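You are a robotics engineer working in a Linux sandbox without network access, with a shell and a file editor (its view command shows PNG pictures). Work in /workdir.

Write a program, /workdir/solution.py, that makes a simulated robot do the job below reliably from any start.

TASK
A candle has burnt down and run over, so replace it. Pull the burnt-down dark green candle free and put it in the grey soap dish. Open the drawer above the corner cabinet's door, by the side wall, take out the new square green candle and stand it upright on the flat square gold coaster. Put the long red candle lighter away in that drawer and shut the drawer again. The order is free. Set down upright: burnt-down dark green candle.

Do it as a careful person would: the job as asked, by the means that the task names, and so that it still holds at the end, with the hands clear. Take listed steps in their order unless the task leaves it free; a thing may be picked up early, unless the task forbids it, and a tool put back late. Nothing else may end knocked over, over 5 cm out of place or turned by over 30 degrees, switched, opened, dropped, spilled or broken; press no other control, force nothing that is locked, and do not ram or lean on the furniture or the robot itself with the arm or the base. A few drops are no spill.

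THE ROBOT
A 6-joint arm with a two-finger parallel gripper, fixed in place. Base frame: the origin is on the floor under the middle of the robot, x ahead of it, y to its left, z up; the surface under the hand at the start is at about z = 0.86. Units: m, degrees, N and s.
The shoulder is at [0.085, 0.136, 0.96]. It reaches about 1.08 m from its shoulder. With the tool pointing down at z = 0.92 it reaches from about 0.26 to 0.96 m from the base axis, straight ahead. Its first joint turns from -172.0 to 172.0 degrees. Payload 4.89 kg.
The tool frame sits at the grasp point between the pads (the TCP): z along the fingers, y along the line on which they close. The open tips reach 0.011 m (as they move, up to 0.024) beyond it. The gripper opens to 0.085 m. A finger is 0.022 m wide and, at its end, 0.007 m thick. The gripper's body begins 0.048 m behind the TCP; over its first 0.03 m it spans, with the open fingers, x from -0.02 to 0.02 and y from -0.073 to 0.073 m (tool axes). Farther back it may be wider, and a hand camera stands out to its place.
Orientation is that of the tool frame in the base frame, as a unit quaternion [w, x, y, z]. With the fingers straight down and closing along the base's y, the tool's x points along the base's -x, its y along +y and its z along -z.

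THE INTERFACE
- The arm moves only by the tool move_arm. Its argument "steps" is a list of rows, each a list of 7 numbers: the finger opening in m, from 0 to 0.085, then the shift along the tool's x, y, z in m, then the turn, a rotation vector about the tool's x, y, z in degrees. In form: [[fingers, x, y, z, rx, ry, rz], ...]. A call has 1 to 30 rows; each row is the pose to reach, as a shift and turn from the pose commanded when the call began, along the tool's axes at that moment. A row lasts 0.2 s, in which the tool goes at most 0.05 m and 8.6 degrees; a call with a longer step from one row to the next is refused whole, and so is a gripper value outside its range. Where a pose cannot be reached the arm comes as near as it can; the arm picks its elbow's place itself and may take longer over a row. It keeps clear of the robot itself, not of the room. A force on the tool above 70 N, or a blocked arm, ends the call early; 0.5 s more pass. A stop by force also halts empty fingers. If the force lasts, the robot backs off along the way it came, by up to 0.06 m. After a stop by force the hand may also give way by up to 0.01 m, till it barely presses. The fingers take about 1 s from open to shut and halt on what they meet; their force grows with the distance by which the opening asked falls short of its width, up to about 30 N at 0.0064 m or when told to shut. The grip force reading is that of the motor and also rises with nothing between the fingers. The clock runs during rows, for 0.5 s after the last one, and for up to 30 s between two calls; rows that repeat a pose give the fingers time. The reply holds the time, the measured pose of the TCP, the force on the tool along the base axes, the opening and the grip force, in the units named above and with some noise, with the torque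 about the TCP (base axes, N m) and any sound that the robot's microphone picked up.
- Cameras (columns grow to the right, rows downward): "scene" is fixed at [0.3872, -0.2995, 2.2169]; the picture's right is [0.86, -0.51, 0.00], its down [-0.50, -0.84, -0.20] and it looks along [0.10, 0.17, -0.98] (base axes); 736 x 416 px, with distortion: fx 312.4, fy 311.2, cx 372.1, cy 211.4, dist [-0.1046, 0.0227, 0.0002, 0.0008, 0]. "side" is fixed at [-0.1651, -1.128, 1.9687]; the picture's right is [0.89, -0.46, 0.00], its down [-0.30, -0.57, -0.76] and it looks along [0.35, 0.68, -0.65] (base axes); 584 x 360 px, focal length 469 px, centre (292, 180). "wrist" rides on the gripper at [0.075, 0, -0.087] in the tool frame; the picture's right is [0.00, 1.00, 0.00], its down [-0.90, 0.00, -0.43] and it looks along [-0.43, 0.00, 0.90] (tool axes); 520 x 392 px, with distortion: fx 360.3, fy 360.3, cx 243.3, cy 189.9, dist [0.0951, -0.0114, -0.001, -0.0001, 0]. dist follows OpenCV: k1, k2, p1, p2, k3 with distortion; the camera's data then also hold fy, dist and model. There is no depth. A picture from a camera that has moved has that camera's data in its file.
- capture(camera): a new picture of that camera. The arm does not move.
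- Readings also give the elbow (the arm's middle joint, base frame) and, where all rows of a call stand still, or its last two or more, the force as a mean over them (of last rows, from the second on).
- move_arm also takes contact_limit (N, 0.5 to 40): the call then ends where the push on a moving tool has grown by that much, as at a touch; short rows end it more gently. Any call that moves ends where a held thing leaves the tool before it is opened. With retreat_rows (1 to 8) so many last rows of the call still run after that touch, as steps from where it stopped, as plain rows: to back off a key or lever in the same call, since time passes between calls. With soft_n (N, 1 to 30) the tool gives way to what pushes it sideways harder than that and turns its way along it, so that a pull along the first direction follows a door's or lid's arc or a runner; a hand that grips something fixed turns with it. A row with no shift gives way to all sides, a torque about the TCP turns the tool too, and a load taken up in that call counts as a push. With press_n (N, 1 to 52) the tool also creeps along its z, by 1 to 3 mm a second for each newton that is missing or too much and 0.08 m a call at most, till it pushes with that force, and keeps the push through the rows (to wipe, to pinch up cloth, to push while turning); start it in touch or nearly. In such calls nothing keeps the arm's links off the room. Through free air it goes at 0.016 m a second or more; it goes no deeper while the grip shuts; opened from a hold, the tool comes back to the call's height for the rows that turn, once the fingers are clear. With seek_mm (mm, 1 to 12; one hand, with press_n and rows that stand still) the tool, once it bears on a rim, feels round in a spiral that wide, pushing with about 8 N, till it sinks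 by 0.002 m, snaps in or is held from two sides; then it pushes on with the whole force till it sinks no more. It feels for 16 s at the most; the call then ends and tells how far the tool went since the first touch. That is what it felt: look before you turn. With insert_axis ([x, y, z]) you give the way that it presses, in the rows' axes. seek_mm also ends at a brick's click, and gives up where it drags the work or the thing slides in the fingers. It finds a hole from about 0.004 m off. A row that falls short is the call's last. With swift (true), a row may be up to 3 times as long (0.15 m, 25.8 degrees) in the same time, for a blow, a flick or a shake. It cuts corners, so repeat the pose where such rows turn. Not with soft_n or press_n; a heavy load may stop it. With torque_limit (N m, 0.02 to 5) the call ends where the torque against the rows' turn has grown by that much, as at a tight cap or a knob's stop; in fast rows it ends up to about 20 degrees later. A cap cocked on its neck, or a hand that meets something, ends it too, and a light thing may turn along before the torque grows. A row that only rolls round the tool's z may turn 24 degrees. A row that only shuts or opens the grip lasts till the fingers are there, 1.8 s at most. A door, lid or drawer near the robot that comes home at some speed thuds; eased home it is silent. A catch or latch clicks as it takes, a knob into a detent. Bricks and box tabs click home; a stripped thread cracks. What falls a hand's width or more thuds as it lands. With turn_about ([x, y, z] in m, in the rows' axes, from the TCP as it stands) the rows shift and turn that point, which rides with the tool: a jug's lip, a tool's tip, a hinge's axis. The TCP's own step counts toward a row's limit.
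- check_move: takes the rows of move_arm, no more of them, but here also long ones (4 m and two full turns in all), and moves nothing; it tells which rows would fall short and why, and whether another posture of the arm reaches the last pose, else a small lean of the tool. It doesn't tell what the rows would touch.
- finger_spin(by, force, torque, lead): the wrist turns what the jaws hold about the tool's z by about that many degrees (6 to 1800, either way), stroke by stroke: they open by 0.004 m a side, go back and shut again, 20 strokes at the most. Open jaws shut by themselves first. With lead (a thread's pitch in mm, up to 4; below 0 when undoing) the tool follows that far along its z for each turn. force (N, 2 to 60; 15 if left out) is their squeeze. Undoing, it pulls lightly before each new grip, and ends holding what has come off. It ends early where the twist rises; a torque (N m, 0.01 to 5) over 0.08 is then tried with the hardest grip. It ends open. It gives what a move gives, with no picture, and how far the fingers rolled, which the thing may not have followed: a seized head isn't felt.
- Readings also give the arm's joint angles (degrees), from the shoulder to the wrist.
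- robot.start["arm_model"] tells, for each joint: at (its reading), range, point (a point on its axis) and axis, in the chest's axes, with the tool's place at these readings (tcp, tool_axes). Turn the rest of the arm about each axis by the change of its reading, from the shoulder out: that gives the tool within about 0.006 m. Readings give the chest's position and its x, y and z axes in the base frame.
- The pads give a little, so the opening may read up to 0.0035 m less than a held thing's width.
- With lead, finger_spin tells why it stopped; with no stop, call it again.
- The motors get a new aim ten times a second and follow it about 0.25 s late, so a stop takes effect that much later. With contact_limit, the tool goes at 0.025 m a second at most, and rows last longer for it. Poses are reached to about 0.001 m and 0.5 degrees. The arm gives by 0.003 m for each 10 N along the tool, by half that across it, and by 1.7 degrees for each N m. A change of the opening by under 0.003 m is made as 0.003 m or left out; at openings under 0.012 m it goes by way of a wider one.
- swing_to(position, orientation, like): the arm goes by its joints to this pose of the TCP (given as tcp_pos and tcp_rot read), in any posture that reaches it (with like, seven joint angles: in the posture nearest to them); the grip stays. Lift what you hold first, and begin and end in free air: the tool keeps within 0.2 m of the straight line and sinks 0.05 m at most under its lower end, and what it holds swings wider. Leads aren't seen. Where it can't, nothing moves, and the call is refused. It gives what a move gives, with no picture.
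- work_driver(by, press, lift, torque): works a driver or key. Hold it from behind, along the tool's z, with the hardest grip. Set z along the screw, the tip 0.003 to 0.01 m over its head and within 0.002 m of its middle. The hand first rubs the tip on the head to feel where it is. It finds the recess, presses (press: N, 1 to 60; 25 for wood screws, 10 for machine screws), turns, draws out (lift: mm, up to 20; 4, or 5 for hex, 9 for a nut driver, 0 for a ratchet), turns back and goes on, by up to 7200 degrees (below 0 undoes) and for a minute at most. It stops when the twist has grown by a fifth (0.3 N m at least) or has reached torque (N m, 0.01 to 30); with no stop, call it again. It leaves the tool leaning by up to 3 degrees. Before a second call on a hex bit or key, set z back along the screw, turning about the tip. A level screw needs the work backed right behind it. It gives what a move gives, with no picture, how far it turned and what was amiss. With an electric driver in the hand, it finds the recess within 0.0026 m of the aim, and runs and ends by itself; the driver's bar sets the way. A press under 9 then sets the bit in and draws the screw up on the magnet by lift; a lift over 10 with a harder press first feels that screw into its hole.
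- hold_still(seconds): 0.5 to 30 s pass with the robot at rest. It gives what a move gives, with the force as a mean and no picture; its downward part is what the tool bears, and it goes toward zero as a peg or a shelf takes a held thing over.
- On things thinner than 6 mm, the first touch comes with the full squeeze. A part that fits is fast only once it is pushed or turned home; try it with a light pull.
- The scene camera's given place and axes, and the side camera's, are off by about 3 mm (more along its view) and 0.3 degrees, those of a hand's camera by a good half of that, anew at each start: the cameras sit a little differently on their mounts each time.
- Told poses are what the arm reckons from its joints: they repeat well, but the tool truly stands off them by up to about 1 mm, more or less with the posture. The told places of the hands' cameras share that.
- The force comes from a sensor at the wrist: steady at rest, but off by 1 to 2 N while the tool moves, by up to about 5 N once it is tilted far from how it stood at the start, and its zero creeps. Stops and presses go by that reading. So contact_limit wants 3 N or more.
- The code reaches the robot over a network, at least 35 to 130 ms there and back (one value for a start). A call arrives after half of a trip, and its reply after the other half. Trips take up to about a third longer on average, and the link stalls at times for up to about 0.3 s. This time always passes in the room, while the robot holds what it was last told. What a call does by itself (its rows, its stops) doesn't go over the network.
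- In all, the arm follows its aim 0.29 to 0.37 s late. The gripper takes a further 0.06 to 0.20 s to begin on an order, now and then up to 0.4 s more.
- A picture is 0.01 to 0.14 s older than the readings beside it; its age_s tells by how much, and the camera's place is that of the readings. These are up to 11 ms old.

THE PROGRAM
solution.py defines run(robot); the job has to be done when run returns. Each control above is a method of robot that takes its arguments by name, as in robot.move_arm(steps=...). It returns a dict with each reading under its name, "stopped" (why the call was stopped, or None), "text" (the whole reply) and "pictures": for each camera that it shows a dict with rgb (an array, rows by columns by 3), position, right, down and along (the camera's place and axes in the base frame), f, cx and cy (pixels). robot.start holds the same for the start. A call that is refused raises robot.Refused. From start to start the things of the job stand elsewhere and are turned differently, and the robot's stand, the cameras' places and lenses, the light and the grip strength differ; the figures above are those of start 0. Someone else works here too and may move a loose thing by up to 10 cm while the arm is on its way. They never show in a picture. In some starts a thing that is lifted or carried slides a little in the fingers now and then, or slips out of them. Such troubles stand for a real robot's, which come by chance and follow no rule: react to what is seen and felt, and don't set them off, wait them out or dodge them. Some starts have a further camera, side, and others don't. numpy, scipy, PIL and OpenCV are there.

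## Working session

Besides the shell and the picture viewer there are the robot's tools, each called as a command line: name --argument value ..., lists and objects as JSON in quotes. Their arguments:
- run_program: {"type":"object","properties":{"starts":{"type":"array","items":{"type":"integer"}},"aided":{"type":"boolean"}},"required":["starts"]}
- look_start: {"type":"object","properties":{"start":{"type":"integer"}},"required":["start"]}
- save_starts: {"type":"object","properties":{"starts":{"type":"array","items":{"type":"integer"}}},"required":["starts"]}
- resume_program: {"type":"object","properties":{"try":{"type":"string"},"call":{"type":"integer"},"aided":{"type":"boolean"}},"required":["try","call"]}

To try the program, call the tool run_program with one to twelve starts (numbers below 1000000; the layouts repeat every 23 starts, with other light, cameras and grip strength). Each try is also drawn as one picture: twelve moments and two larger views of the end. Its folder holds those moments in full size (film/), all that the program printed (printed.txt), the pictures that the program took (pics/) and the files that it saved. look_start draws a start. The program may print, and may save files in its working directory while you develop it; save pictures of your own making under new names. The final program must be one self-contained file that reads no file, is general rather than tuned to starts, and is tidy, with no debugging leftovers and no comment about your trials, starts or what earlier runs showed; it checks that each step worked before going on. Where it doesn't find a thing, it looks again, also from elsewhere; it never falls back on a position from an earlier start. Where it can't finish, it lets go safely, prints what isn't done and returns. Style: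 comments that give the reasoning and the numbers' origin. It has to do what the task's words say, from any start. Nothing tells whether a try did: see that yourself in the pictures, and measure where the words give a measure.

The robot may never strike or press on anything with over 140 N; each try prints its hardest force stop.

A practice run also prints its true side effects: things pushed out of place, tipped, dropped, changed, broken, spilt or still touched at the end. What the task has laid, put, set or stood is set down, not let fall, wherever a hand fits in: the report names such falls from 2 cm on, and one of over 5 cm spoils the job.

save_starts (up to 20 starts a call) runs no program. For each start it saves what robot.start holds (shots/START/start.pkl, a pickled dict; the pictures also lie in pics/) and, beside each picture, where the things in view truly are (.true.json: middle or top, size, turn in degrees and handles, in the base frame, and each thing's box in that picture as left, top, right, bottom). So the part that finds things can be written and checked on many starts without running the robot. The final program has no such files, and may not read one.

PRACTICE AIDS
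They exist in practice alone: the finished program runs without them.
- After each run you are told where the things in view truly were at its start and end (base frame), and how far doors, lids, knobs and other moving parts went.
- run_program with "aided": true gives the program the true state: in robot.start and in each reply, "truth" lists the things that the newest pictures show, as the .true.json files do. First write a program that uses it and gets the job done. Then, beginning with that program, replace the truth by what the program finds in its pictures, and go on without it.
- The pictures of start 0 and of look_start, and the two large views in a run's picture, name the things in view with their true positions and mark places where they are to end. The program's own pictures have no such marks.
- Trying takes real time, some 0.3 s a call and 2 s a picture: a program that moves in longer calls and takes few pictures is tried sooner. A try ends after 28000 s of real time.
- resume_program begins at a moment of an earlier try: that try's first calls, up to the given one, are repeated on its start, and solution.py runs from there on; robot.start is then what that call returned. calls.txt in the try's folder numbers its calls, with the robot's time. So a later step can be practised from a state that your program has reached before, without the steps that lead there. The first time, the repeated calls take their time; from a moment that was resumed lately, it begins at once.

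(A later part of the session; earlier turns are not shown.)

```bash
cd /workdir && ls && cat build.sh && wc -l src/*.py && cat src/a_geom.py src/c_see.py
```

```text
aided_v1.py
base.py
build.sh
cam.py
cov.py
ev.py
final.py
kin.py
mkexp.sh
mock.py
mock2.py
mont.py
old
pics
res.py
runs
shots
solution.py
src
start0
summ.py
t1.py
t10.py
t11.py
t12.py
t13.py
t14.py
t15.py
t16.py
t17.py
t18.py
t19.py
t2.py
t3.py
t4.py
t5.py
t6.py
t7.py
t8.py
t9.py
ut.py
v
#!/bin/sh
cd /workdir; cat src/a_geom.py src/c_see.py src/d_room.py src/b_hand.py src/e_job.py > final.py
if [ "$1" = final ]; then cp final.py solution.py; else cat final.py src/z_dev.py > solution.py; fi
python3 -c "import runpy; runpy.run_path('/workdir/solution.py')"
  124 src/a_geom.py
  171 src/aided.py
   47 src/aided_head.py
  125 src/b_hand.py
  183 src/c_see.py
  140 src/d_room.py
  452 src/e_job.py
   19 src/exp.py
   21 src/x1.py
   16 src/x2.py
   16 src/x3.py
   39 src/z_dev.py
   17 src/z_log.py
    3 src/z_model.py
 1373 total
import contextlib
import itertools

import cv2
import numpy as np
from scipy import ndimage, optimize, stats
from scipy.spatial.transform import Rotation

UP = np.array([0.0, 0.0, 1.0])


class Trouble(Exception):
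    """A step did not work out; the message says why."""


def unit(v):
    v = np.asarray(v, float)
    return v / np.linalg.norm(v)


def heading(degrees):
    """The level unit vector at this azimuth."""
    a = np.radians(degrees)
    return np.array([np.cos(a), np.sin(a), 0.0])


def azimuth(v):
    return float(np.degrees(np.arctan2(v[1], v[0])))


def wrap(degrees, period=360.0):
    return (degrees + period / 2) % period - period / 2


def turn(axis, degrees):
    return Rotation.from_rotvec(unit(axis) * degrees, degrees=True).as_matrix()


def at_height(p, z):
    return np.array([p[0], p[1], z])


def tool(toward, lean=0.0, roll=0.0):
    """Tool axes with the fingers leaning from straight down toward an azimuth.

    At roll 0 the jaws close level and the camera trails on the low side; at 180 it rides on top.
    """
    down = np.diag([-1.0, 1.0, -1.0])
    return turn(UP, toward) @ turn((0, 1, 0), -lean) @ down @ turn(UP, roll)


class Arm:
    """Closed-form kinematics of the arm in its elbow-up posture, sized from the robot's own model."""

    def __init__(self, start):
        model = start["arm_model"]
        real = [i for i, a in enumerate(model["axis"]) if np.linalg.norm(a) > 0.5]
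        point, axis = np.array(model["point"])[real], np.array(model["axis"])[real]
        self.real, self.limits = real, np.array(model["range"])[real]
        self.foot = np.array(start["chest position"]) + point[0]
        side = unit(axis[1])
        flat = point - np.outer(point @ side, side)
        self.upper, self.fore = np.linalg.norm(flat[2] - flat[1]), np.linalg.norm(flat[3] - flat[2])
        self.offset = (point[5] - point[0]) @ side
        self.wrist = np.linalg.norm(flat[5] - flat[3] - ((flat[5] - flat[3]) @ axis[5]) * axis[5])
        self.hand = abs((np.array(model["tcp"]) - point[4]) @ axis[5])

    def joints(self, p, R):
        """Joint angles of a tool pose, whatever their limits; None where the arm is too short."""
        z = R[:, 2]
        w = p - self.hand * z - self.foot
        radius = np.hypot(w[0], w[1])
        if radius <= self.offset:
            return None
        base = azimuth(w) - np.degrees(np.arcsin(self.offset / radius))
        out, side = heading(base), heading(base + 90)
        link = unit(np.cross(z, side))
        w = w - self.wrist * link
        r, h = w @ out, w[2]
        bend = (r * r + h * h - self.upper ** 2 - self.fore ** 2) / (2 * self.upper * self.fore)
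        if abs(bend) > 1:
            return None
        elbow = np.arccos(bend)
        lift = np.arctan2(r, h) - np.arctan2(self.fore * np.sin(elbow), self.upper + self.fore * bend)
        pitch = lift + elbow + np.arctan2(link[2], link @ out)
        roll = np.arctan2(z @ np.cross(R[:, 0], link), -link @ R[:, 0])
        return np.r_[base, np.degrees([lift, elbow, pitch, np.arccos(z @ side), roll])]

    def solve(self, p, R, elbow=10.0):
        """Joint angles within the limits and with the elbow still bent by `elbow`, else None."""
        q = self.joints(p, R)
        if q is None or q[2] < elbow or np.any(q < self.limits[:, 0] + 1) or np.any(q > self.limits[:, 1] - 1):
            return None
        # The robot's own mast: turned left, the upper arm cannot lean back far. From check_move, plus 3 degrees.
        if q[0] < -120 or q[1] < np.interp(q[0], [10, 35, 50, 90, 110], [-42, -17, -11, -5, 3]):
            return None
        return q

    def reach(self, p, R):
        """Joint angles of a pose that the arm has to take."""
        q = self.solve(p, R, elbow=4)
        if q is None:
            raise Trouble("a place is out of reach")
        return q

    def ease(self, p, R, wrist=0.0):
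        """The pose with R leaned and turned as little as the reach needs, the last joint staying on the side of `wrist`."""
        across = np.cross(heading(azimuth(p - self.foot)), UP)
        for lean, swing in sorted(itertools.product(range(-40, 51, 2), range(-30, 31, 2)), key=lambda c: np.abs(c).sum()):
            eased = turn(across, lean) @ turn(UP, swing) @ R
            q = self.solve(p, eased, elbow=8)
            if q is not None and abs(q[5] - wrist) < 200:
                return p, eased
        raise Trouble("a place is out of reach")

    def pose(self, q):
        out, side = heading(q[0]), heading(q[0] + 90)
        a, b, c, d = np.radians([q[1], q[1] + q[2], q[3] - q[1] - q[2], q[4]])
        link = np.cos(c) * out + np.sin(c) * UP
        z = np.cos(d) * side + np.sin(d) * np.cross(side, link)
        x = turn(z, q[5]) @ -link
        p = (self.foot + (self.upper * np.sin(a) + self.fore * np.sin(b)) * out + self.offset * side
             + (self.upper * np.cos(a) + self.fore * np.cos(b)) * UP + self.wrist * link + self.hand * z)
        return p, np.column_stack([x, np.cross(z, x), z])


def ramp(x, low, high):
    return np.clip((x - low) / (high - low), 0, 1)


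def block(length, width, low, high, corner=0.0):
    """Corner points of a box standing on the origin, its upright edges rounded by `corner`."""
    ring = [np.sign(heading(quarter + 45)) * (length / 2 - corner, width / 2 - corner, 0) + corner * heading(quarter + a)
            for quarter in (0, 90, 180, 270) for a in ((0, 30, 60, 90) if corner else (0,))]
    return np.array([at_height(p, z) for z in (low, high) for p in ring])


class Picture:
    """A camera's picture with its geometry, in logarithmic colour ratios, which exposure leaves alone."""

    def __init__(self, shot, hidden=()):
        self.eye = np.array(shot["position"], float)
        self.axes = np.array([shot["right"], shot["down"], shot["along"]], float)
        self.focal, self.middle = np.array([shot["f"], shot.get("fy", shot["f"])]), np.array([shot["cx"], shot["cy"]])
        self.dist = np.array(shot.get("dist", np.zeros(5)), float)
        rgb = cv2.GaussianBlur(np.asarray(shot["rgb"], np.float32), (0, 0), 0.7) + 2
        self.light = np.log(rgb.mean(2))
        self.red, self.blue = np.log(rgb[..., 0] / rgb[..., 1]), np.log(rgb[..., 2] / rgb[..., 1])
        # Counter, walls, floor and drawer all have as much red as green, so the median is the colour cast.
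        self.red -= np.median(self.red)
        self.clear = np.ones(self.light.shape, np.float32)
        for points in hidden:
            self.hide(points)
        self.olive = ramp(-self.blue, 0.28, 0.42) * ramp(-abs(self.red), -0.12, -0.07)
        # Lightness against the counter nearby, since its sheen varies over the picture.
        weight = cv2.GaussianBlur(self.olive * self.clear, (0, 0), 40)
        self.shade = self.light - (cv2.GaussianBlur(self.light * self.olive * self.clear, (0, 0), 40)
                                   + 1e-3 * np.median(self.light)) / (weight + 1e-3)

    def pixels(self, points):
        d = (np.asarray(points) - self.eye) @ self.axes.T
        x, y = np.moveaxis(d[..., :2] / np.maximum(d[..., 2:], 1e-3), -1, 0)
        k1, k2, p1, p2, k3 = self.dist
        r2 = np.minimum(x * x + y * y, 2.5)  # the lens polynomial folds back far outside the picture
        radial = 1 + r2 * (k1 + r2 * (k2 + r2 * k3))
        return self.middle + self.focal * np.stack([x * radial + 2 * p1 * x * y + p2 * (r2 + 2 * x * x),
                                                    y * radial + 2 * p2 * x * y + p1 * (r2 + 2 * y * y)], -1)

    def outline(self, points):
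        return cv2.convexHull(np.clip(self.pixels(points), -5e3, 5e3).astype(np.float32))[:, 0]

    def hide(self, points):
        cv2.fillConvexPoly(self.clear, self.outline(points).astype(np.int32), 0)

    @staticmethod
    def read(image, pixels):
        """Values of an image at an array of pixel places, 0 outside it."""
        at = np.clip(pixels, -9, 9e3).astype(np.float32).reshape(-1, pixels.shape[-2], 2)
        return cv2.remap(image.astype(np.float32), at, None, cv2.INTER_LINEAR).reshape(pixels.shape[:-1])

    def sample(self, image, points):
        return self.read(image, self.pixels(points))


def grid(centre, half, cell, toward=0.0):
    """Points of a level square; columns run along the azimuth `toward`, rows 90 degrees left of it."""
    steps = np.arange(-round(half / cell), round(half / cell) + 1) * cell
    return centre + steps[None, :, None] * heading(toward) + steps[:, None, None] * heading(toward + 90)


class Sighting:
    """Where a thing stands: the middle of its foot, its azimuth and how well it matched, from 0 to 1."""

    def __init__(self, foot, yaw, score):
        self.foot, self.yaw, self.score = foot, yaw, score


class Thing:
    """A convex shape of known size in a known colour; `period` is the turn after which it looks the same."""

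    def __init__(self, name, points, colour, period, least):
        self.name, self.points, self.colour, self.period, self.least = name, points, colour, period, least

    def placed(self, foot, yaw):
        return foot + self.points @ turn(UP, yaw).T

    def search(self, picture, around, reach, ground=None, part=0.75):
        """Best match on a plan of the picture: the colour inside the shape less that in a ring round it."""
        cell, ring = max(0.003, reach / 130), 0.012
        size = np.linalg.norm(self.points[:, :2], axis=1).max() + ring
        plan = grid(around + UP * self.points[:, 2].max(), reach + size, cell)
        allowed = np.ones(plan.shape[:2], np.float32) if ground is None else ground(plan).astype(np.float32)
        seen = picture.sample(picture.clear, plan) * allowed
        colour = picture.sample(self.colour(picture), plan) * seen
        near = allowed * (np.linalg.norm((plan - around)[..., :2], axis=2) <= reach)
        n, best = int(size / cell) + 1, Sighting(around, 0.0, 0.0)
        disc = cv2.getStructuringElement(cv2.MORPH_ELLIPSE, (2 * round(ring / cell) + 1,) * 2)
        for yaw in range(0, self.period, 6):
            inner = np.zeros((2 * n + 1, 2 * n + 1), np.float32)
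            corners = np.round((self.placed(0, yaw)[:, :2] / cell + n) * 16).astype(np.int32)
            cv2.fillConvexPoly(inner, cv2.convexHull(corners), 1, shift=4)
            outer = cv2.dilate(inner, disc) - inner
            (a, sa), (b, sb) = ([cv2.filter2D(m, -1, k / k.sum()) for m in (colour, seen)] for k in (inner, outer))
            # Where less than `part` of it is in view the match counts for less.
            score = (a / np.maximum(sa, part) - (b + 1e-3) / (sb + 1e-3)) * near
            i = np.unravel_index(score.argmax(), score.shape)
            if score[i] > best.score:
                best = Sighting(at_height(plan[i], around[2]), float(yaw), float(score[i]))
        return best

    def contrast(self, picture, colour, points):
        """Mean step of the colour across the outline that these corner points have in the picture."""
        hull = picture.outline(points)
        side = np.roll(hull, -1, 0) - hull
        length = np.linalg.norm(side, axis=1) + 1e-6
        along = (np.arange(120) + 0.5) / 120 * length.sum()
        k = np.minimum(np.searchsorted(np.cumsum(length), along), len(hull) - 1)
        tangent = side[k] / length[k, None]
        on = hull[k] + tangent * (along - (np.cumsum(length) - length)[k])[:, None]
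        across = on + np.array([-1, -2.5, 1, 2.5])[:, None, None] * (tangent[:, ::-1] * (1, -1))
        value, seen = picture.read(colour, across), picture.read(picture.clear, across).min(0)
        return float(((value[0] + value[1] - value[2] - value[3]) / 2 * seen).mean())

    def refine(self, picture, rough):
        """Moves and turns the shape till it lies on what the picture shows."""
        colour = self.colour(picture)

        def moved(x):  # x: shift in mm and turn in degrees
            return rough.foot + (x[0] / 1e3, x[1] / 1e3, 0), rough.yaw + x[2]

        def misfit(x):
            return -self.contrast(picture, colour, self.placed(*moved(x)))

        tries = [np.array([x, y, a], float) for x in range(-6, 7, 2) for y in range(-6, 7, 2) for a in (-4, 0, 4)]
        x = min(tries, key=misfit)
        x = optimize.minimize(misfit, x, method="Nelder-Mead", options=dict(
            initial_simplex=np.vstack([x, x + 1.5 * np.eye(3)]), xatol=0.1, fatol=1e-3)).x
        return Sighting(*moved(x), rough.score)

    def find(self, picture, around, reach, ground=None):
        rough = self.search(picture, around, reach, ground)
        return self.refine(picture, rough) if rough.score >= self.least else None


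class Streaks(Thing):
    """A thing known by streaks of colour on it; its points are the streaks' ends, in pairs."""

    def search(self, picture, around, reach, ground=None):
        """Best match on a plan of the picture, judged by the faintest streak; broad patches do not count."""
        cell, best = 0.002, Sighting(around, 0.0, 0.0)
        plan = grid(around + UP * self.points[:, 2].mean(), reach + 0.03, cell)
        colour = picture.sample(self.colour(picture) * picture.clear, plan)
        broad = cv2.morphologyEx(colour, cv2.MORPH_OPEN, np.ones((7, 7)))
        thin = cv2.dilate(np.maximum(colour - cv2.dilate(broad, np.ones((11, 11))), 0), np.ones((3, 3)))
        near = (np.linalg.norm((plan - around)[..., :2], axis=2) <= reach) * (1 if ground is None else ground(plan))
        for yaw in range(0, self.period, 6):
            ends = self.placed(0, yaw)[:, :2] / cell
            streaks = np.round(np.linspace(ends[::2], ends[1::2], 4, axis=1)).astype(int)
            score = near * np.min([sum(np.roll(thin, -at, (1, 0)) for at in streak) / 4 for streak in streaks], 0)
            i = np.unravel_index(score.argmax(), score.shape)
            if score[i] > best.score:
                best = Sighting(at_height(plan[i], around[2]), float(yaw), float(score[i]))
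        return best

    def contrast(self, picture, colour, points):
        along = np.linspace(points[::2], points[1::2], 9)
        spread = along + 0.0015 * np.array([heading(a) for a in (0, 90, 180, 270)])[:, None, None]
        return float((picture.sample(colour, spread) * picture.sample(picture.clear, spread)).mean())


LIGHTER = Thing("lighter", block(0.116, 0.028, 0.006, 0.017, 0.004),
                lambda p: ramp(p.red, 0.08, 0.26) * ramp(p.blue, -0.5, -0.35), 180, 0.3)
DISH = Thing("soap dish", np.vstack([block(0.123, 0.088, 0.02, 0.024, 0.022), block(0.105, 0.07, 0, 0.001, 0.018)]),
             lambda p: ramp(p.blue, -0.4, -0.22) * ramp(-abs(p.red), -0.14, -0.08) * ramp(-p.shade, -1.0, -0.8), 180, 0.5)
STUB = Streaks("burnt-down candle", np.array([[-8, 23, 26], [12, 23, 26], [-23, -8, 28], [-22, 10, 30], [24, -6, 26], [22, 14, 30]]) / 1e3,
               lambda p: ramp(p.red, 0.0, 0.2), 360, 0.6)
STUB_CORNERS = np.array([(side * x, y, z) for side in (-1, 1)
                         for x, y, z in ((31, 31, 0), (27, 26, 34), (31, -31, 0), (26, -25, 64))]) / 1e3
COASTER = Thing("coaster", block(0.063, 0.063, 0, 0.002), lambda p: ramp(p.shade, 0, 0.22) * ramp(-p.blue, 0.2, 0.35), 90, 0.55)
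CANDLE = Thing("new candle", block(0.057, 0.057, 0.05, 0.07),
               lambda p: ramp(-p.red, 0.04, 0.12) * ramp(-p.blue, 0.12, 0.25), 90, 0.4)


def wick_on_top(picture, candle):
    """Whether the new candle is upright: its wick stands out by 0.24 or more, the grain of smooth wax by 0.07."""
    light = picture.sample(picture.light, grid(candle.foot + 0.072 * UP, 0.007, 0.0005))
    return abs(light - ndimage.median_filter(light, 11)).max() > 0.13
```

```bash
cd /workdir && cat src/d_room.py src/b_hand.py
```

```text
# Sizes of the furniture, measured in wrist pictures and by touch. u and v are those of `Room`.
TOP = 0.86  # the counter's top
SLAB = 0.03  # its thickness
UPSTAND = 0.96  # top of the stone strip along the walls
EDGE = 0.014  # v of the counter's front edge
BACK = 0.68  # v of the strip along the back wall
WALL = 0.285  # u of the side wall
BAR = 0.756  # height of the drawer's handle
POST = 0.08  # u of the handle's posts, either way
INSIDE = 0.2155  # u of the drawer's inner sides, either way
FRONT = 0.068  # from the handle's bar to the drawer's inner front
FLOOR = 0.719  # the drawer's floor
SIDES, PANEL = 0.795, 0.825  # tops of the drawer's sides and of its front panel
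CROWDED = 0.36  # v behind which bottles and other tall things stand


class Room:
    """The furniture's frame: from the middle of the shut drawer's handle, u runs right and v into the counter."""

    def __init__(self, inward, origin):
        self.inward, self.origin, self.pulled = inward, origin, 0.0
        self.u, self.v = heading(inward - 90), heading(inward)

    def at(self, u, v, z):
        """Base-frame points; the coordinates may be arrays that broadcast."""
        return self.origin + np.multiply.outer(u, self.u) + np.multiply.outer(v, self.v) + np.multiply.outer(z, UP)

    def local(self, points):
        d = np.asarray(points) - self.origin
        return d @ self.u, d @ self.v, d[..., 2]

    def on_counter(self, points):
        u, v, _ = self.local(points)
        return (u < WALL - 0.02) & (v > EDGE) & (v < BACK)

    def on_front(self, points):
        return self.on_counter(points) & (self.local(points)[1] < CROWDED)

    def in_drawer(self, points):
        u, v, _ = self.local(points)
        return (abs(u) < INSIDE) & (v > FRONT - self.pulled) & (v < EDGE)

    def clearance(self, balls):
        """Least distance of balls (x, y, z, radius) from the counter, the wall with its switch and the open drawer."""
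        front, outside = FRONT - self.pulled, INSIDE + 0.012
        boxes = np.array([[-2, EDGE, 0, WALL, 1, TOP], [WALL - 0.035, -2, 0, 1, 2, 2],
                          [-0.25, front - 0.033, 0, 0.25, front - 0.012, PANEL],
                          [-outside, front - 0.012, 0, outside, front, SIDES],
                          [INSIDE, front, 0, outside, EDGE, SIDES], [-outside, front, 0, -INSIDE, EDGE, SIDES]])
        centres = np.stack(self.local(balls[:, :3]), -1)[:, None]
        gap = np.maximum(boxes[:, :3] - centres, centres - boxes[:, 3:])
        return (np.linalg.norm(np.maximum(gap, 0), axis=2) + np.minimum(gap.max(2), 0) - balls[:, 3:]).min()


def find_counter(picture):
    """A first Room, its origin at the edge before the robot: the olive top's longest straight side that faces it."""
    plan = grid(UP * TOP, 1.4, 0.006)
    seen = picture.sample(picture.clear, plan) > 0.99
    olive = ndimage.binary_opening(seen & (picture.sample(picture.olive, plan) > 0.5))
    labels, count = ndimage.label(olive)
    if not count:
        return None
    top = ndimage.binary_fill_holes(labels == 1 + np.bincount(labels.ravel())[1:].argmax())
    rim = top & ~ndimage.binary_erosion(top)
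    angles = np.arange(0, 360, 0.5)
    depth = plan[rim] @ np.array([heading(a) for a in angles]).T
    nearest = np.percentile(depth, 2, axis=0)
    real = ndimage.binary_erosion(seen, iterations=4)[rim]  # where the picture ends is no edge
    length = (abs(depth[real] - nearest) < 0.007).sum(0) * 0.006 * (nearest > 0.1)
    k = length.argmax()
    return Room(angles[k], (nearest[k] - EDGE) * heading(angles[k])) if length[k] > 0.25 else None


def find_wall(picture, room):
    """u of the side wall, where the olive stone ends with the top of its upstand; None if that is out of view."""
    u = np.arange(-1.0, 1.3, 0.004)
    plan = room.at(u[None, :], np.arange(0.05, 0.55, 0.005)[:, None], UPSTAND)
    seen = picture.sample(picture.clear, plan) > 0.99
    olive = ndimage.binary_opening(seen & (picture.sample(picture.olive, plan) > 0.5), np.ones((3, 3)))
    last = np.array([np.flatnonzero(row)[-1] if row.any() else 0 for row in olive])
    end = np.percentile(last, 90)
    flush = [k for row, k in enumerate(last) if 0 < k and abs(k - end) <= 3 and seen[row, k:k + 8].all()]
    return float(u[0] + 0.004 * np.median(flush)) if len(flush) >= 20 else None


def refit_edge(picture, room):
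    """The Room set exactly by the slab's lower edge, seen from before the counter."""
    u, v = np.arange(-0.25, 0.25, 0.005), EDGE + np.arange(-0.06, 0.06, 0.0005)
    plan = room.at(u[:, None], v[None, :], TOP - SLAB)
    seen = ndimage.binary_erosion(picture.sample(picture.clear, plan) > 0.99, np.ones((1, 13)))
    step = -ndimage.gaussian_filter1d(picture.sample(picture.blue, plan), 2, axis=1, order=1) * seen
    sharp = step.max(1) > max(0.01, 0.5 * np.percentile(step.max(1), 80))
    if sharp.sum() < 20:
        return None
    slope, middle = stats.theilslopes(v[step.argmax(1)][sharp], u[sharp], method="joint")[:2]
    return Room(room.inward + np.degrees(slope), room.at(0, middle - EDGE, 0))


def find_handle(picture, room):
    """u of the handle's middle. The bare steel hardly shows, but its two posts cross the front's level lines."""
    u, span = np.arange(-0.25, 0.25, 0.001), round(POST / 0.001)
    plan = room.at(u[:, None], np.arange(0.034, 0.054, 0.001)[None, :], BAR)
    seen = ndimage.binary_erosion(picture.sample(picture.clear, plan).min(1) > 0.99, iterations=5)
    light = picture.sample(picture.light, plan)
    odd = abs(light - ndimage.median_filter(light, (61, 1))).mean(1)
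    post = ndimage.gaussian_filter1d(odd * seen, 4)
    pair = np.sqrt(post[:-2 * span] * post[2 * span:])
    k = pair.argmax()
    return float(u[k + span]) if pair[k] > 0.06 else None


def dark_lumps(picture, room):
    """Places where the burnt-down candle may be, best first: dark green lumps with bare counter all round."""
    plan = room.at(np.arange(-1.0, WALL, 0.005)[None, :], np.arange(EDGE, BACK, 0.005)[:, None], TOP + 0.025)
    light, blue, olive = (picture.sample(m, plan) for m in (picture.light, picture.blue, picture.olive))
    darker, greyer = ndimage.median_filter(light, 25) - light, blue - ndimage.median_filter(blue, 25)
    # Shadows are as dark but more yellow than the stone, where the wax is less so; black things are not yellow at all.
    wax = ramp(darker, 0, 0.25) * ramp(greyer, -0.02, 0.08) * ramp(-blue, 0.1, 0.2)
    bare = olive * ramp(-abs(darker), -0.4, -0.2)
    r = np.hypot(*np.mgrid[-13:14, -13:14]) * 0.005
    inside, outside = (ndimage.convolve(m, k / k.sum(), mode="constant")
                       for m, k in ((wax, r < 0.03), (bare, abs(r - 0.055) < 0.01)))
    score = inside * outside ** 2
    peaks = (score == ndimage.maximum_filter(score, 21)) & (score > 0.04)
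    return [at_height(p, TOP) for p in plan[peaks][np.argsort(-score[peaks])]]


def free_strip(picture, room):
    """v of a strip across the open drawer with nothing on it. Things show as edges; the shadows run along u."""
    v = np.arange(FRONT + 0.005 - room.pulled, EDGE - 0.03, 0.002)
    plan = room.at(np.arange(-0.18, 0.18, 0.002)[None, :], v[:, None], FLOOR + 0.01)
    seen = ndimage.binary_erosion(picture.sample(picture.clear, plan) > 0.99, np.ones((1, 9)))
    edges = abs(ndimage.gaussian_filter(picture.sample(picture.light, plan), 1, order=(0, 1))) * seen
    busy = ndimage.maximum_filter1d(edges.max(1), 33)  # 0.066 m: the lighter between the opened fingers
    # The gripper's body, 0.073 m to either side, has to pass the counter's edge and the drawer's front.
    fits = (v < EDGE - 0.09) & (v > FRONT - room.pulled + 0.07)
    quiet = fits & (busy <= busy[fits].min() + 0.01)
    return float(v[ndimage.distance_transform_edt(quiet).argmax()])


def tip(opening):
    """How far the fingertips stand beyond the TCP; they swing forward as they shut."""
    return float(np.interp(opening, [0.03, 0.045, 0.06, 0.075, 0.085], [0.024, 0.0225, 0.0195, 0.015, 0.011]))


def hand_balls(p, R, opening):
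    """Balls (x, y, z, radius) that fill the fingers, the gripper's body and the camera."""
    end, half = tip(opening), opening / 2
    finger = [(half + 0.003, end - d, 0.005) for d in (0.005, 0.015, 0.03)]
    finger += [(half + 0.018, end - 0.05, 0.013), (0.045 + 0.18 * opening, -0.08, 0.014), (0.02, -0.07, 0.02)]
    balls = [(x, side * y, z, r) for y, z, r in finger for side in (-1, 1) for x in (-0.006, 0.006)]
    balls += [(0, 0, z, 0.04) for z in np.arange(-0.11, -0.29, -0.025)]
    balls = np.array(balls + [(-0.04, 0, -0.102, 0.021), (0.08, 0, -0.1, 0.022)])
    return np.column_stack([p + balls[:, :3] @ R.T, balls[:, 3]])


def aim(R, point, height, slant):
    """TCP place at this height from which the wrist camera sees the point `slant` degrees off the tool's axis."""
    eye, ray = R @ (0.075, 0, -0.087), R @ turn((0, 1, 0), -slant) @ UP
    return point - eye - ray * (point[2] - height - eye[2]) / ray[2]


class Load:
    """A thing in the fingers. With the tool at the same lean and roll it is upright, whichever way the tool faces."""

    def __init__(self, hand, foot, body, lean, roll):
        self.offset, self.body = hand.R.T @ (foot - hand.p), (body - hand.p) @ hand.R
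        self.lean, self.roll, self.width, self.taken = lean, roll, hand.width, (hand.p, hand.R)

    def pose(self, foot, toward):
        R = tool(toward, self.lean, self.roll)
        return foot - R @ self.offset, R


class Hand:
    """Moves the tool along paths given in the base frame and keeps the latest readings."""

    def __init__(self, robot):
        self.robot, self.arm = robot, Arm(robot.start)
        self.opening, self.load = 0.085, None
        self.note(robot.start)

    def note(self, reply):
        w, x, y, z = reply["tcp_rot"]
        self.p, self.R = np.array(reply["tcp_pos"]), Rotation.from_quat([x, y, z, w]).as_matrix()
        self.q = np.array(reply["joint angles"])[self.arm.real]
        self.width, self.force, self.stopped = reply["gripper_width"], np.array(reply["wrist_force"]), reply["stopped"]

    def send(self, rows, **options):
        try:
            self.note(self.robot.move_arm(steps=[[float(x) for x in (self.opening, *row)] for row in rows], **options))
        except self.robot.Refused as refusal:
            raise Trouble(f"a move was refused: {refusal}")

    def follow(self, poses, **options):
        """Runs through the poses, one to a row. False if it ended at a touch that contact_limit asked for."""
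        while poses:
            rows = []
            for p, R in poses[:30]:
                spin = Rotation.from_matrix(self.R.T @ R).as_rotvec(degrees=True)
                if rows and np.linalg.norm(spin) > 165:  # a rotation vector flips over at 180 degrees
                    break
                rows.append((*(self.R.T @ (p - self.p)), *spin))
            poses = poses[len(rows):]
            self.send(rows, **options)
            if self.load and (self.width < self.load.width - 0.015 or "left the tool" in (self.stopped or "")):
                self.load = None
                raise Trouble("it slipped out of the fingers")
            if self.stopped and "contact_limit" not in options:
                raise Trouble(f"the arm was stopped: {self.stopped}")
            if self.stopped:
                return False
        return True

    def line(self, p, R=None, step=0.03, **options):
        R = self.R if R is None else R
        spin = Rotation.from_matrix(self.R.T @ R).as_rotvec()
        n = int(max(1, np.ceil(np.linalg.norm(p - self.p) / step), np.ceil(np.degrees(np.linalg.norm(spin)) / 5)))
        return self.follow([(self.p + (p - self.p) * k / n, self.R @ Rotation.from_rotvec(spin * k / n).as_matrix())
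                            for k in range(1, n + 1)], **options)

    def travel(self, *stops):
        """Goes through the poses on straight lines, turning as the joints do so that the wrist never unwinds."""
        fine, p0, q0 = [], self.p, self.q
        for p1, R1 in stops:
            q1 = self.arm.reach(p1, R1)
            for t in np.linspace(0, 1, 201)[1:]:
                swung, R = self.arm.pose(q0 + (q1 - q0) * t)
                # Where the line leaves the arm's reach, bend it toward the joints' own arc, then away from the mast.
                wide = swung + 0.1 * heading(azimuth(swung - self.arm.foot))
                nearby = np.vstack([np.linspace(p0 + (p1 - p0) * t, swung, 21), np.linspace(swung, wide, 21)])
                fine.append((next((p for p in nearby if self.arm.solve(p, R, elbow=4) is not None), swung), R))
            p0, q0 = p1, q1
        poses, p, R = [], self.p, self.R
        for (p1, R1), (p2, R2) in zip(fine, fine[1:]):  # rows of 0.04 m and 7 degrees, inside the robot's limits
            if np.linalg.norm(p2 - p) > 0.04 or np.trace(R.T @ R2) < 1 + 2 * np.cos(np.radians(7)):
                poses += [(x, R1) for x in np.linspace(p, p1, 2 + int(np.linalg.norm(p1 - p) / 0.041))[1:]]
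                p, R = p1, R1
        self.follow(poses + [fine[-1]])
        if np.linalg.norm(self.p - p0) > 0.01:
            raise Trouble("the arm fell short of a place")

    def rise(self, height):
        if self.p[2] < height - 0.005:
            self.travel(self.arm.ease(at_height(self.p, height), self.R, self.q[5]))

    def grip(self, opening):
        self.opening = opening
        self.send([np.zeros(6)] * 2)
        return self.width

    def release(self):
        """Opens by 0.005 m a side: enough to come away freely, and little enough for tight places."""
        self.load = None
        self.grip(min(self.width + 0.01, 0.085))

    def look(self, camera="wrist"):
        """A new picture, with the fingers and what they hold marked as hiding the view."""
        end, half = tip(self.width) + 0.001, self.width / 2
        finger = np.array([(x, half + y, z) for x in (-0.014, 0.014)
                           for y, z in ((-0.001, end), (0.009, end), (-0.001, -0.03), (0.045, -0.025))])
        shapes = [finger, finger * (1, -1, 1)] + ([self.load.body] if self.load else [])
        return Picture(self.robot.capture(camera=camera)["pictures"][camera], [self.p + s @ self.R.T for s in shapes])
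```

```bash
cd /workdir && cat src/e_job.py
```

```text
CLEAR = 1.07  # at this height the fingertips and what they hold pass over the bottles, which reach 1.015
CARRY = 1.0  # over the counter's front half, where nothing is tall, a thing is carried lower
PULL = 0.40  # drawn out this far, the drawer has room for the hand behind the things in it
ON_COASTER, IN_DISH = TOP + 0.002, TOP + 0.009  # heights at which a candle's foot comes to rest
LEANS = range(10, 46, 2)
TRIES = 6


def far_leans(faces, leans=LEANS):
    """Ways to hold a square thing with the camera on top, as (cost, azimuth, lean).

    The coaster is near the end of the arm's reach, so the fingers have to lean outward. The last joint
    stops 6 degrees short of this roll, so the jaws may have to meet the faces a little askew.
    """
    for face, skew, lean in itertools.product(faces, range(-12, 13, 2), leans):
        yield abs(skew) + 0.3 * lean, face + skew, lean


def candle_hold(foot, toward, lean, high):
    """TCP place on the new candle. Any lower, and the fingers' inner links would shut on its top before the pads do."""
    return foot + (0.045 + 0.0004 * lean + 0.008 * high) * UP - 0.006 * heading(toward)


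class Job:
    """The steps of the job. Each raises Trouble unless its own check shows that it worked."""

    def __init__(self, robot):
        self.hand = Hand(robot)
        self.arm, self.room = self.hand.arm, None
        self.last = {}  # where each thing was last seen or held
        self.coaster = self.spill = self.strip = None

    # Getting about

    def go(self, p, R):
        """Up, across and down to a pose. The hand turns only over the free front of the counter, off the wall."""
        hand, room = self.hand, self.room
        wrist = self.arm.reach(p, R)[5]

        def way_out(point):
            u, v, z = room.local(point)
            height = CARRY if hand.load and v < CROWDED else CLEAR
            return [at_height(point, max(z, height)), room.at(min(u, 0.0), min(v, CROWDED - 0.06), height)]

        if np.linalg.norm((p - hand.p)[:2]) < 0.1 and abs(wrist - hand.q[5]) < 30:
            leave, arrive = ([at_height(point, max(p[2], hand.p[2]))] for point in (hand.p, p))
        else:
            leave, arrive = way_out(hand.p), way_out(p)[::-1]
        hand.travel(*(self.arm.ease(point, hand.R, hand.q[5]) for point in leave),
                    *(self.arm.ease(point, R, wrist) for point in arrive), (p, R))

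    def go_near(self, point, p, R):
        """To a point on the way to the pose p, R, with the tool as near to R as the reach allows there."""
        self.go(*self.arm.ease(point, R, self.arm.reach(p, R)[5]))

    def view(self, point, overhead=False):
        """A wrist picture of a place from the travelling height; overhead, the camera looks straight down on it."""
        hand, room = self.hand, self.room
        u, v, z = room.local(point)
        point = room.at(min(u, WALL - 0.15), min(v, BACK - 0.11), z)  # the hand keeps off the walls
        if hand.load:  # it stays upright, and leaves only the picture's top clear
            best, roll, slant = hand.load.lean, hand.load.roll, 9
        else:
            best, roll, slant = (20, 180, 20) if overhead else (0, 0, 20)
            hand.opening = 0.085
        for lean, skew in itertools.product(sorted(range(-40, 45, 5), key=lambda a: abs(a - best)), (0, 10, -10)):
            R = tool(azimuth(point - self.arm.foot) + skew, lean, roll)
            p = aim(R, point, CLEAR, slant)
            if self.arm.solve(p, R) is not None:
                self.go(p, R)
                return hand.look()
        raise Trouble("a place is out of sight")

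    def choose(self, options, opening):
        """The best of (cost, p, R, ...) that the arm reaches: well clear of the furniture, with little to turn."""
        rated = []
        for option in options:
            cost, p, R = option[:3]
            q = self.arm.solve(p, R, elbow=12)
            if q is not None and self.arm.solve(p + 0.025 * UP, R, elbow=6) is not None:
                gap = self.room.clearance(hand_balls(p, R, opening)) if p[2] < TOP else 1
                if gap > 0:
                    rated.append((cost + 4000 * max(0.012 - gap, 0) + abs(q[5] - self.hand.q[5]) / 15, option))
        if not rated:
            raise Trouble("the hand cannot get at it")
        return min(rated, key=lambda r: r[0])[1][1:]

    # Finding things

    def park(self):
        """Off the counter, out of the scene camera's way, with the wrist camera facing the corner."""
        self.go(self.room.at(-0.05, -0.16, 1.1), tool(self.room.inward - 50))

    def survey(self):
        hand = self.hand
        scene = hand.look("scene")
        room = find_counter(scene) or find_counter(hand.look())
        if room is None:
            raise Trouble("the counter was not found")
        wall = find_wall(scene, room)
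        for along in (0.4, 0.5, 0.6):  # where the scene camera misses the wall, look for it along the edge
            if wall is None:
                hand.travel((room.at(along, -0.1, 1.1), tool(room.inward - 60, 15)))
                wall = find_wall(hand.look(), room)
        if wall is None:
            raise Trouble("the side wall was not found")
        self.room = Room(room.inward, room.at(wall - WALL, 0, 0))
        for along in (0, -0.05, 0.05):
            hand.travel((self.room.at(along, -0.15, 1.0), tool(room.inward)))
            picture = hand.look()
            room = refit_edge(picture, self.room) or self.room
            middle = find_handle(picture, room)
            if room is not self.room and middle is not None:
                self.room = Room(room.inward, room.at(middle, 0, 0))
                return
        raise Trouble("the drawer's handle was not found")

    def spot(self, thing, picture, point, reach):
        """The thing near a point, on the counter or in the drawer, whichever matches better."""
        room = self.room
        levels = [(TOP, room.on_counter)] + ([(FLOOR, room.in_drawer)] if thing in (LIGHTER, CANDLE) else [])
        best = max((thing.search(picture, at_height(point, z), reach, ground) for z, ground in levels), key=lambda s: s.score)
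        return thing.refine(picture, best) if best.score >= thing.least else None

    def hints(self, thing):
        """Places worth a look: round where it was last, where the scene camera sees it, then all over in turn."""
        room = self.room
        if thing in self.last:
            outward = heading(azimuth(self.last[thing] - self.arm.foot))
            yield from (self.last[thing] + shift * outward for shift in (0, -0.08, 0.08))
        if thing is COASTER:  # it lay under the burnt-down candle and is stuck there
            return
        if thing is CANDLE:
            yield room.at(0, FRONT + 0.13 - room.pulled, FLOOR)
        self.park()
        scene = self.hand.look("scene")
        if thing is STUB:
            yield from dark_lumps(scene, room)[:3]
        elif (rough := thing.search(scene, room.at(-0.4, 0.2, TOP), 0.6, room.on_front)).score >= thing.least:
            yield rough.foot
        yield from (room.at(u, 0.18, TOP) for u in (-0.65, -0.45, -0.25, 0.0))
        if thing in (LIGHTER, CANDLE):
            yield from (room.at(u, -0.17, FLOOR) for u in (0.08, -0.08))

    def seek(self, thing):
        for place in self.hints(thing):
            seen = self.spot(thing, self.view(place, overhead=thing in (STUB, COASTER)), place, 0.16)
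            if seen:
                self.last[thing] = seen.foot
                return seen
        raise Trouble(f"the {thing.name} was not found")

    def look_again(self, thing, seen, reach=0.13):
        """A new sighting from where the hand is, and whether it shows the thing still in its place."""
        now = self.spot(thing, self.hand.look(), seen.foot, reach)
        if now is None:
            raise Trouble(f"the {thing.name} is no longer where it was")
        self.last[thing] = now.foot
        return now, np.linalg.norm(now.foot - seen.foot) < 0.012 and abs(wrap(now.yaw - seen.yaw, thing.period)) < 10

    # Taking and setting down

    def reach_for(self, thing, grasps, opening):
        """Brings the open fingers round a thing, with a look at each stage on the way down in case it is moved."""
        hand, seen = self.hand, self.seek(thing)
        stages = [0.13, 0.07]  # the lower one still keeps the fingertips over the tallest thing's top
        for _ in range(8):
            p, R, *grasp = self.choose(grasps(seen), opening)
            if not stages and abs(self.arm.reach(p, R)[5] - hand.q[5]) < 15:
                break
            hand.opening = opening
            self.go_near(p + (stages or [0.07])[0] * UP, p, R)
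            seen, stays = self.look_again(thing, seen)
            stages = stages[1:] if stays else [0.13, 0.07]
        else:
            raise Trouble(f"the {thing.name} does not stay in one place")
        for height in (0.025, 0):  # the rest by touch
            if not hand.line(p + height * UP, R, contact_limit=8):
                if hand.p[2] > p[2] + 0.005:
                    raise Trouble(f"the fingers met something over the {thing.name}")
                hand.line(hand.p + 0.002 * UP)
            if thing.search(hand.look(), seen.foot, 0.008).score < thing.least:
                raise Trouble(f"the {thing.name} is not between the fingers")
        return seen, grasp

    def close_on(self, thing, width):
        if abs(self.hand.grip(0) - width) > 0.007:
            raise Trouble(f"the fingers shut to {self.hand.width:.3f} m, not on the {thing.name}")

    def lower(self, p, R, confirm=lambda: None):
        """Lowers the load till it bears, by touch, since it may have slid down in the fingers by up to 0.03 m."""
        hand = self.hand
        self.go_near(p + 0.045 * UP, p, R)
        confirm()
        # Rows of 1.5 mm, since the arm stops 0.25 s late and stiffens by 3 N a millimetre.
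        if hand.line(p - 0.007 * UP, R, step=0.0015, contact_limit=4):
            raise Trouble("nothing bore it where it was to stand")
        if hand.p[2] > p[2] + 0.03:
            raise Trouble("it met something on the way down")
        confirm()

    def leave(self, thing, place, is_right, height):
        """Lets go, rises by `height` and checks the result in a picture; failing that, in one from higher up."""
        hand = self.hand
        hand.release()
        self.last[thing] = place
        hand.rise(hand.p[2] + height)
        if not (is_right(hand.look()) or is_right(self.view(place, overhead=True))):
            raise Trouble(f"the {thing.name} has not come to rest as it should")

    # The steps

    def move_drawer(self, pulled):
        """Takes the bar between the fingers and slides the drawer along its runners."""
        hand, room = self.hand, self.room
        # Leaning 55 degrees keeps the hand under the slab; turned by over 10, the wrist would meet the robot's base.
        R = tool(room.inward, 55, 90) @ turn((0, 1, 0), -10)
        bar = room.at(0, -room.pulled, BAR)
        hand.opening = 0.045
        self.go(room.at(-0.03, -room.pulled - 0.1, CARRY), tool(room.inward - 90, 10))
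        hand.travel((bar - 0.09 * R[:, 2], R))
        hand.line(bar - 0.035 * R[:, 2], R)
        try:
            hand.line(bar, R, contact_limit=8)
            if not 0.006 < hand.grip(0) < 0.02:  # the bar reads 0.011
                raise Trouble("the fingers missed the drawer's handle")
            held, before = hand.p, room.pulled
            try:
                if pulled:
                    hand.line(held - (pulled - before) * room.v, step=0.02)
                else:  # the last of the way slowly, so that it comes home without a thud
                    hand.line(held + (before - 0.015) * room.v, step=0.02)
                    hand.line(held + (before + 0.006) * room.v, step=0.0015, contact_limit=12)
            finally:
                room.pulled = before - (hand.p - held) @ room.v
            if hand.width < 0.006 or abs(room.pulled - pulled) > (0.02 if pulled else 0.003):
                raise Trouble("the drawer did not go all the way")
        finally:
            hand.grip(0.045)
            hand.line(hand.p - 0.08 * R[:, 2])

    def open_drawer(self):
        self.move_drawer(PULL)

    def shut_drawer(self):
        if self.room.pulled > 0.001:
            self.move_drawer(0)

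    def stow_lighter(self):
        hand, room = self.hand, self.room

        def grasps(seen):  # across the middle of the red body, the fingertips 0.003 m over what it lies on
            for toward, lean in itertools.product((seen.yaw, seen.yaw + 180), (0, 10, -10, 20, -20)):
                yield abs(lean), seen.foot + (0.003 + tip(0.028) + abs(lean) * 1e-4) * UP, tool(toward, lean), lean

        if self.strip is None:
            self.strip = free_strip(self.view(room.at(0, FRONT + 0.16 - room.pulled, FLOOR)), room)
        if not hand.load:
            seen, (lean,) = self.reach_for(LIGHTER, grasps, 0.05)
            self.close_on(LIGHTER, 0.028)
            hand.load = Load(hand, seen.foot, LIGHTER.placed(seen.foot, seen.yaw), lean, 0)
        # The nozzle ends 0.165 m from the body's middle, so in the drawer's middle it fits either way round.
        goal = room.at(0, self.strip, FLOOR)
        p, R = self.choose([(0, *hand.load.pose(goal, room.inward + way)) for way in (90, -90)], 0.04)

        def lies_there(picture):
            now = self.spot(LIGHTER, picture, goal, 0.1)
            return now and np.linalg.norm(now.foot - goal) < 0.04

        self.lower(p, R)
        self.leave(LIGHTER, goal, lies_there, 0.18)

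    def pull_stub(self):
        """Pulls the burnt-down candle straight up. If the wax holds better than the pads, loosens it instead."""
        hand = self.hand

        def grasps(seen):
            # Only its lowest 0.01 m has upright sides, so the fingers go down to 0.004 m over the counter.
            for cost, toward, lean in far_leans((seen.yaw + 90, seen.yaw - 90)):
                c, s = np.cos(np.radians(lean)), np.sin(np.radians(lean))
                p = seen.foot + (0.004 + tip(0.06) * c + 0.011 * s) * UP - (0.006 + 0.02 * s) * heading(seen.yaw + 90)
                yield cost + 10 * (abs(wrap(toward - seen.yaw - 90)) > 90), p, tool(toward, lean, 180), lean

        seen, (lean,) = self.reach_for(STUB, grasps, 0.08)
        if self.coaster is None:
            self.coaster, self.spill = seen, heading(seen.yaw)  # the wax has run out on this side
        self.close_on(STUB, 0.061)
        held, foot = hand.p, at_height(seen.foot, max(seen.foot[2], ON_COASTER))
        for _ in range(15):  # each call adds about 5 N, and the hand stays put till the wax or the pads give
            hand.line(hand.p + 0.002 * UP)
            if hand.p[2] > held[2] + 0.004:
                break
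        if hand.force[2] > -3.5 and hand.width > 0.059:
            foot = foot + hand.p - held
            hand.load = Load(hand, foot, foot + STUB_CORNERS @ turn(UP, seen.yaw).T, lean, 180)
            return
        # Its two tall corners are a lever: pushed sideways there, the wax cracks at about 15 N.
        hand.grip(0.08)
        hand.line(seen.foot + (held[2] - seen.foot[2] + 0.03) * UP - 0.023 * heading(seen.yaw + 90))
        hand.grip(0)
        held = hand.p
        for _ in range(20):
            hand.line(hand.p - 0.0012 * heading(seen.yaw))  # away from the run-out wax
            if np.linalg.norm(hand.p - held) > 0.004 or np.linalg.norm(hand.force) > 35:
                break
        hand.line(held)
        hand.grip(0.08)

    def over_dish(self, dish):
        """The pose that stands the held candle in the dish; at best the jaws open along it, where there is room."""
        foot = at_height(dish.foot, IN_DISH)
        return self.choose([(abs(skew) + 40 * (side % 180 == 0), *self.hand.load.pose(foot, dish.yaw + side + skew))
                            for side in (90, -90, 0, 180) for skew in (0, 4, -4, 8, -8)], 0.07)

    def discard_stub(self):
        hand, room = self.hand, self.room
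        dish = self.seek(DISH)
        for _ in range(3):
            if not hand.load:
                self.pull_stub()
        if not hand.load:
            raise Trouble("the burnt-down candle does not come free")
        p, R = self.over_dish(dish)
        hover = aim(R, dish.foot, p[2] + 0.15, 9)  # from here the whole dish shows above the candle
        if self.arm.solve(hover, R) is not None:
            self.go(hover, R)
            dish, stays = self.look_again(DISH, dish)
            if not stays:
                raise Trouble("the soap dish has been moved")

        def confirm_dish():  # only its rim shows round the candle, but that tells whether it is still there
            if DISH.search(hand.look(), dish.foot, 0.006, room.on_counter, part=0.05).score < 0.6:
                raise Trouble("the soap dish is not under the candle")

        def stands_inside(picture):
            stub = STUB.find(picture, at_height(dish.foot, IN_DISH), 0.05)
            if stub is None:
                return False
            picture.hide(stub.foot + block(0.06, 0.06, 0, 0.04) @ turn(UP, stub.yaw).T)
            now = DISH.search(picture, dish.foot, 0.1, room.on_counter, part=0.2)
            return now.score >= DISH.least and np.all(abs(turn(UP, -now.yaw) @ (stub.foot - now.foot))[:2] < (0.03, 0.015))

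        self.lower(*self.over_dish(dish), confirm_dish)
        self.leave(STUB, dish.foot, stands_inside, 0.1)

    def coaster_leans(self, leans=LEANS):
        """Ways to hold a candle over the coaster. Lining up their sides counts for more than a short turn."""
        outward = azimuth(self.coaster.foot - self.arm.foot)
        for cost, toward, lean in far_leans([outward + wrap(self.coaster.yaw - outward, 90)], leans):
            yield 10 * cost, toward, lean

    def over_coaster(self):
        """The steepest pose, with its lean, in which the arm gets a candle onto the coaster, with 0.005 m to spare."""
        foot = self.coaster.foot + 0.005 * UP
        return self.choose([(cost, candle_hold(foot, toward, lean, True), tool(toward, lean, 180), lean)
                            for cost, toward, lean in self.coaster_leans()], 0.07)

    def take_candle(self):
        hand = self.hand
        if self.coaster is None:
            raise Trouble("the coaster was not found")
        if COASTER not in self.last:
            # Look at the bare coaster as the candle will be looked at, so that the camera's own error cancels.
            self.last[COASTER] = self.coaster.foot
            self.coaster = self.seek(COASTER)
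            p, R, _ = self.over_coaster()
            self.go_near(p + 0.06 * UP, p, R)
            self.coaster, _ = self.look_again(COASTER, self.coaster)
        least = self.over_coaster()[2]

        def grasps(seen):
            # Leaning as it must on the coaster. In a corner: higher, leaning more, or off centre by half the play.
            for toward, skew, lean, high, aside in itertools.product(
                    seen.yaw + np.arange(0, 360, 90), (0, 6, -6), range(least, max(least, 34) + 1, 4),
                    (False, True), (0, 0.006, -0.006)):
                foot = seen.foot + aside * heading(toward + 90)  # where the shutting jaws will draw it
                cost = abs(skew) + 0.5 * (lean - least) + 8 * high + 2500 * abs(aside)
                yield cost, candle_hold(foot, toward, lean, high), tool(toward + skew, lean, 180), foot, lean

        _, (foot, lean) = self.reach_for(CANDLE, grasps, 0.08)
        self.close_on(CANDLE, 0.059)
        body = foot + block(0.06, 0.06, -0.003, 0.07) @ turn(UP, azimuth(hand.R[:, 1])).T
        hand.load = Load(hand, foot, body, lean, 180)

    def stand_candle(self):
        hand = self.hand
        if not hand.load:
            self.take_candle()
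        # The coaster stands out by 0.003 m all round; half of that goes to keeping off the wax at its edge.
        foot = at_height(self.coaster.foot - 0.0015 * self.spill, ON_COASTER)

        def stands_there(picture):
            now = CANDLE.find(picture, foot, 0.05)
            return now and np.linalg.norm(now.foot - foot) < 0.008 and wick_on_top(picture, now)

        self.lower(*self.choose([(cost, *hand.load.pose(foot, toward))
                                 for cost, toward, _ in self.coaster_leans([hand.load.lean])], 0.07))
        self.leave(CANDLE, foot, stands_there, 0.08)

    # Carrying on after trouble

    def back_off(self, thing):
        """Comes up clear. Shut fingers that hold nothing known open first, so that they drag nothing along."""
        hand = self.hand
        if not hand.load and hand.opening == 0:
            if thing:  # it has fallen, or still stands, about under the hand
                self.last[thing] = at_height(hand.p, TOP if self.room.on_counter(hand.p) else FLOOR)
            hand.release()
        hand.rise(CARRY)

    def put_back(self):
        """Sets a thing that could not be placed down where it was taken from, or else on what lies below."""
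        hand = self.hand
        with contextlib.suppress(Trouble):
            self.go_near(hand.load.taken[0] + 0.04 * UP, *hand.load.taken)
        hand.line(at_height(hand.p, FLOOR), step=0.003, contact_limit=4)
        hand.release()
        hand.rise(CARRY)

    def attempt(self, step, thing):
        """Runs a step till it works. Returns None, or why it was given up."""
        for count in range(1, TRIES + 1):
            try:
                return step()
            except Trouble as trouble:
                reason = str(trouble)
                print("Setback:", reason)
            with contextlib.suppress(Trouble):
                self.back_off(thing)
            if self.hand.load and count % 3 == 0:  # a fresh grip may do better, and the last try ends empty-handed
                with contextlib.suppress(Trouble):
                    self.put_back()
        return reason


def run(robot):
    job, done = Job(robot), {None}
    for what, step, thing, needs in (
            ("find the drawer", job.survey, None, None),
            ("open the drawer", job.open_drawer, None, job.survey),
            ("put the lighter in the drawer", job.stow_lighter, LIGHTER, job.open_drawer),
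            ("put the burnt-down candle in the soap dish", job.discard_stub, STUB, job.survey),
            ("stand the new candle on the coaster", job.stand_candle, CANDLE, job.open_drawer),
            ("shut the drawer", job.shut_drawer, None, job.survey),
            ("take the hand clear", job.park, None, job.survey)):
        reason = job.attempt(step, thing) if needs in done else "an earlier step failed"
        if reason:
            print(f"Not done: {what} ({reason}).")
        else:
            done.add(step)
```

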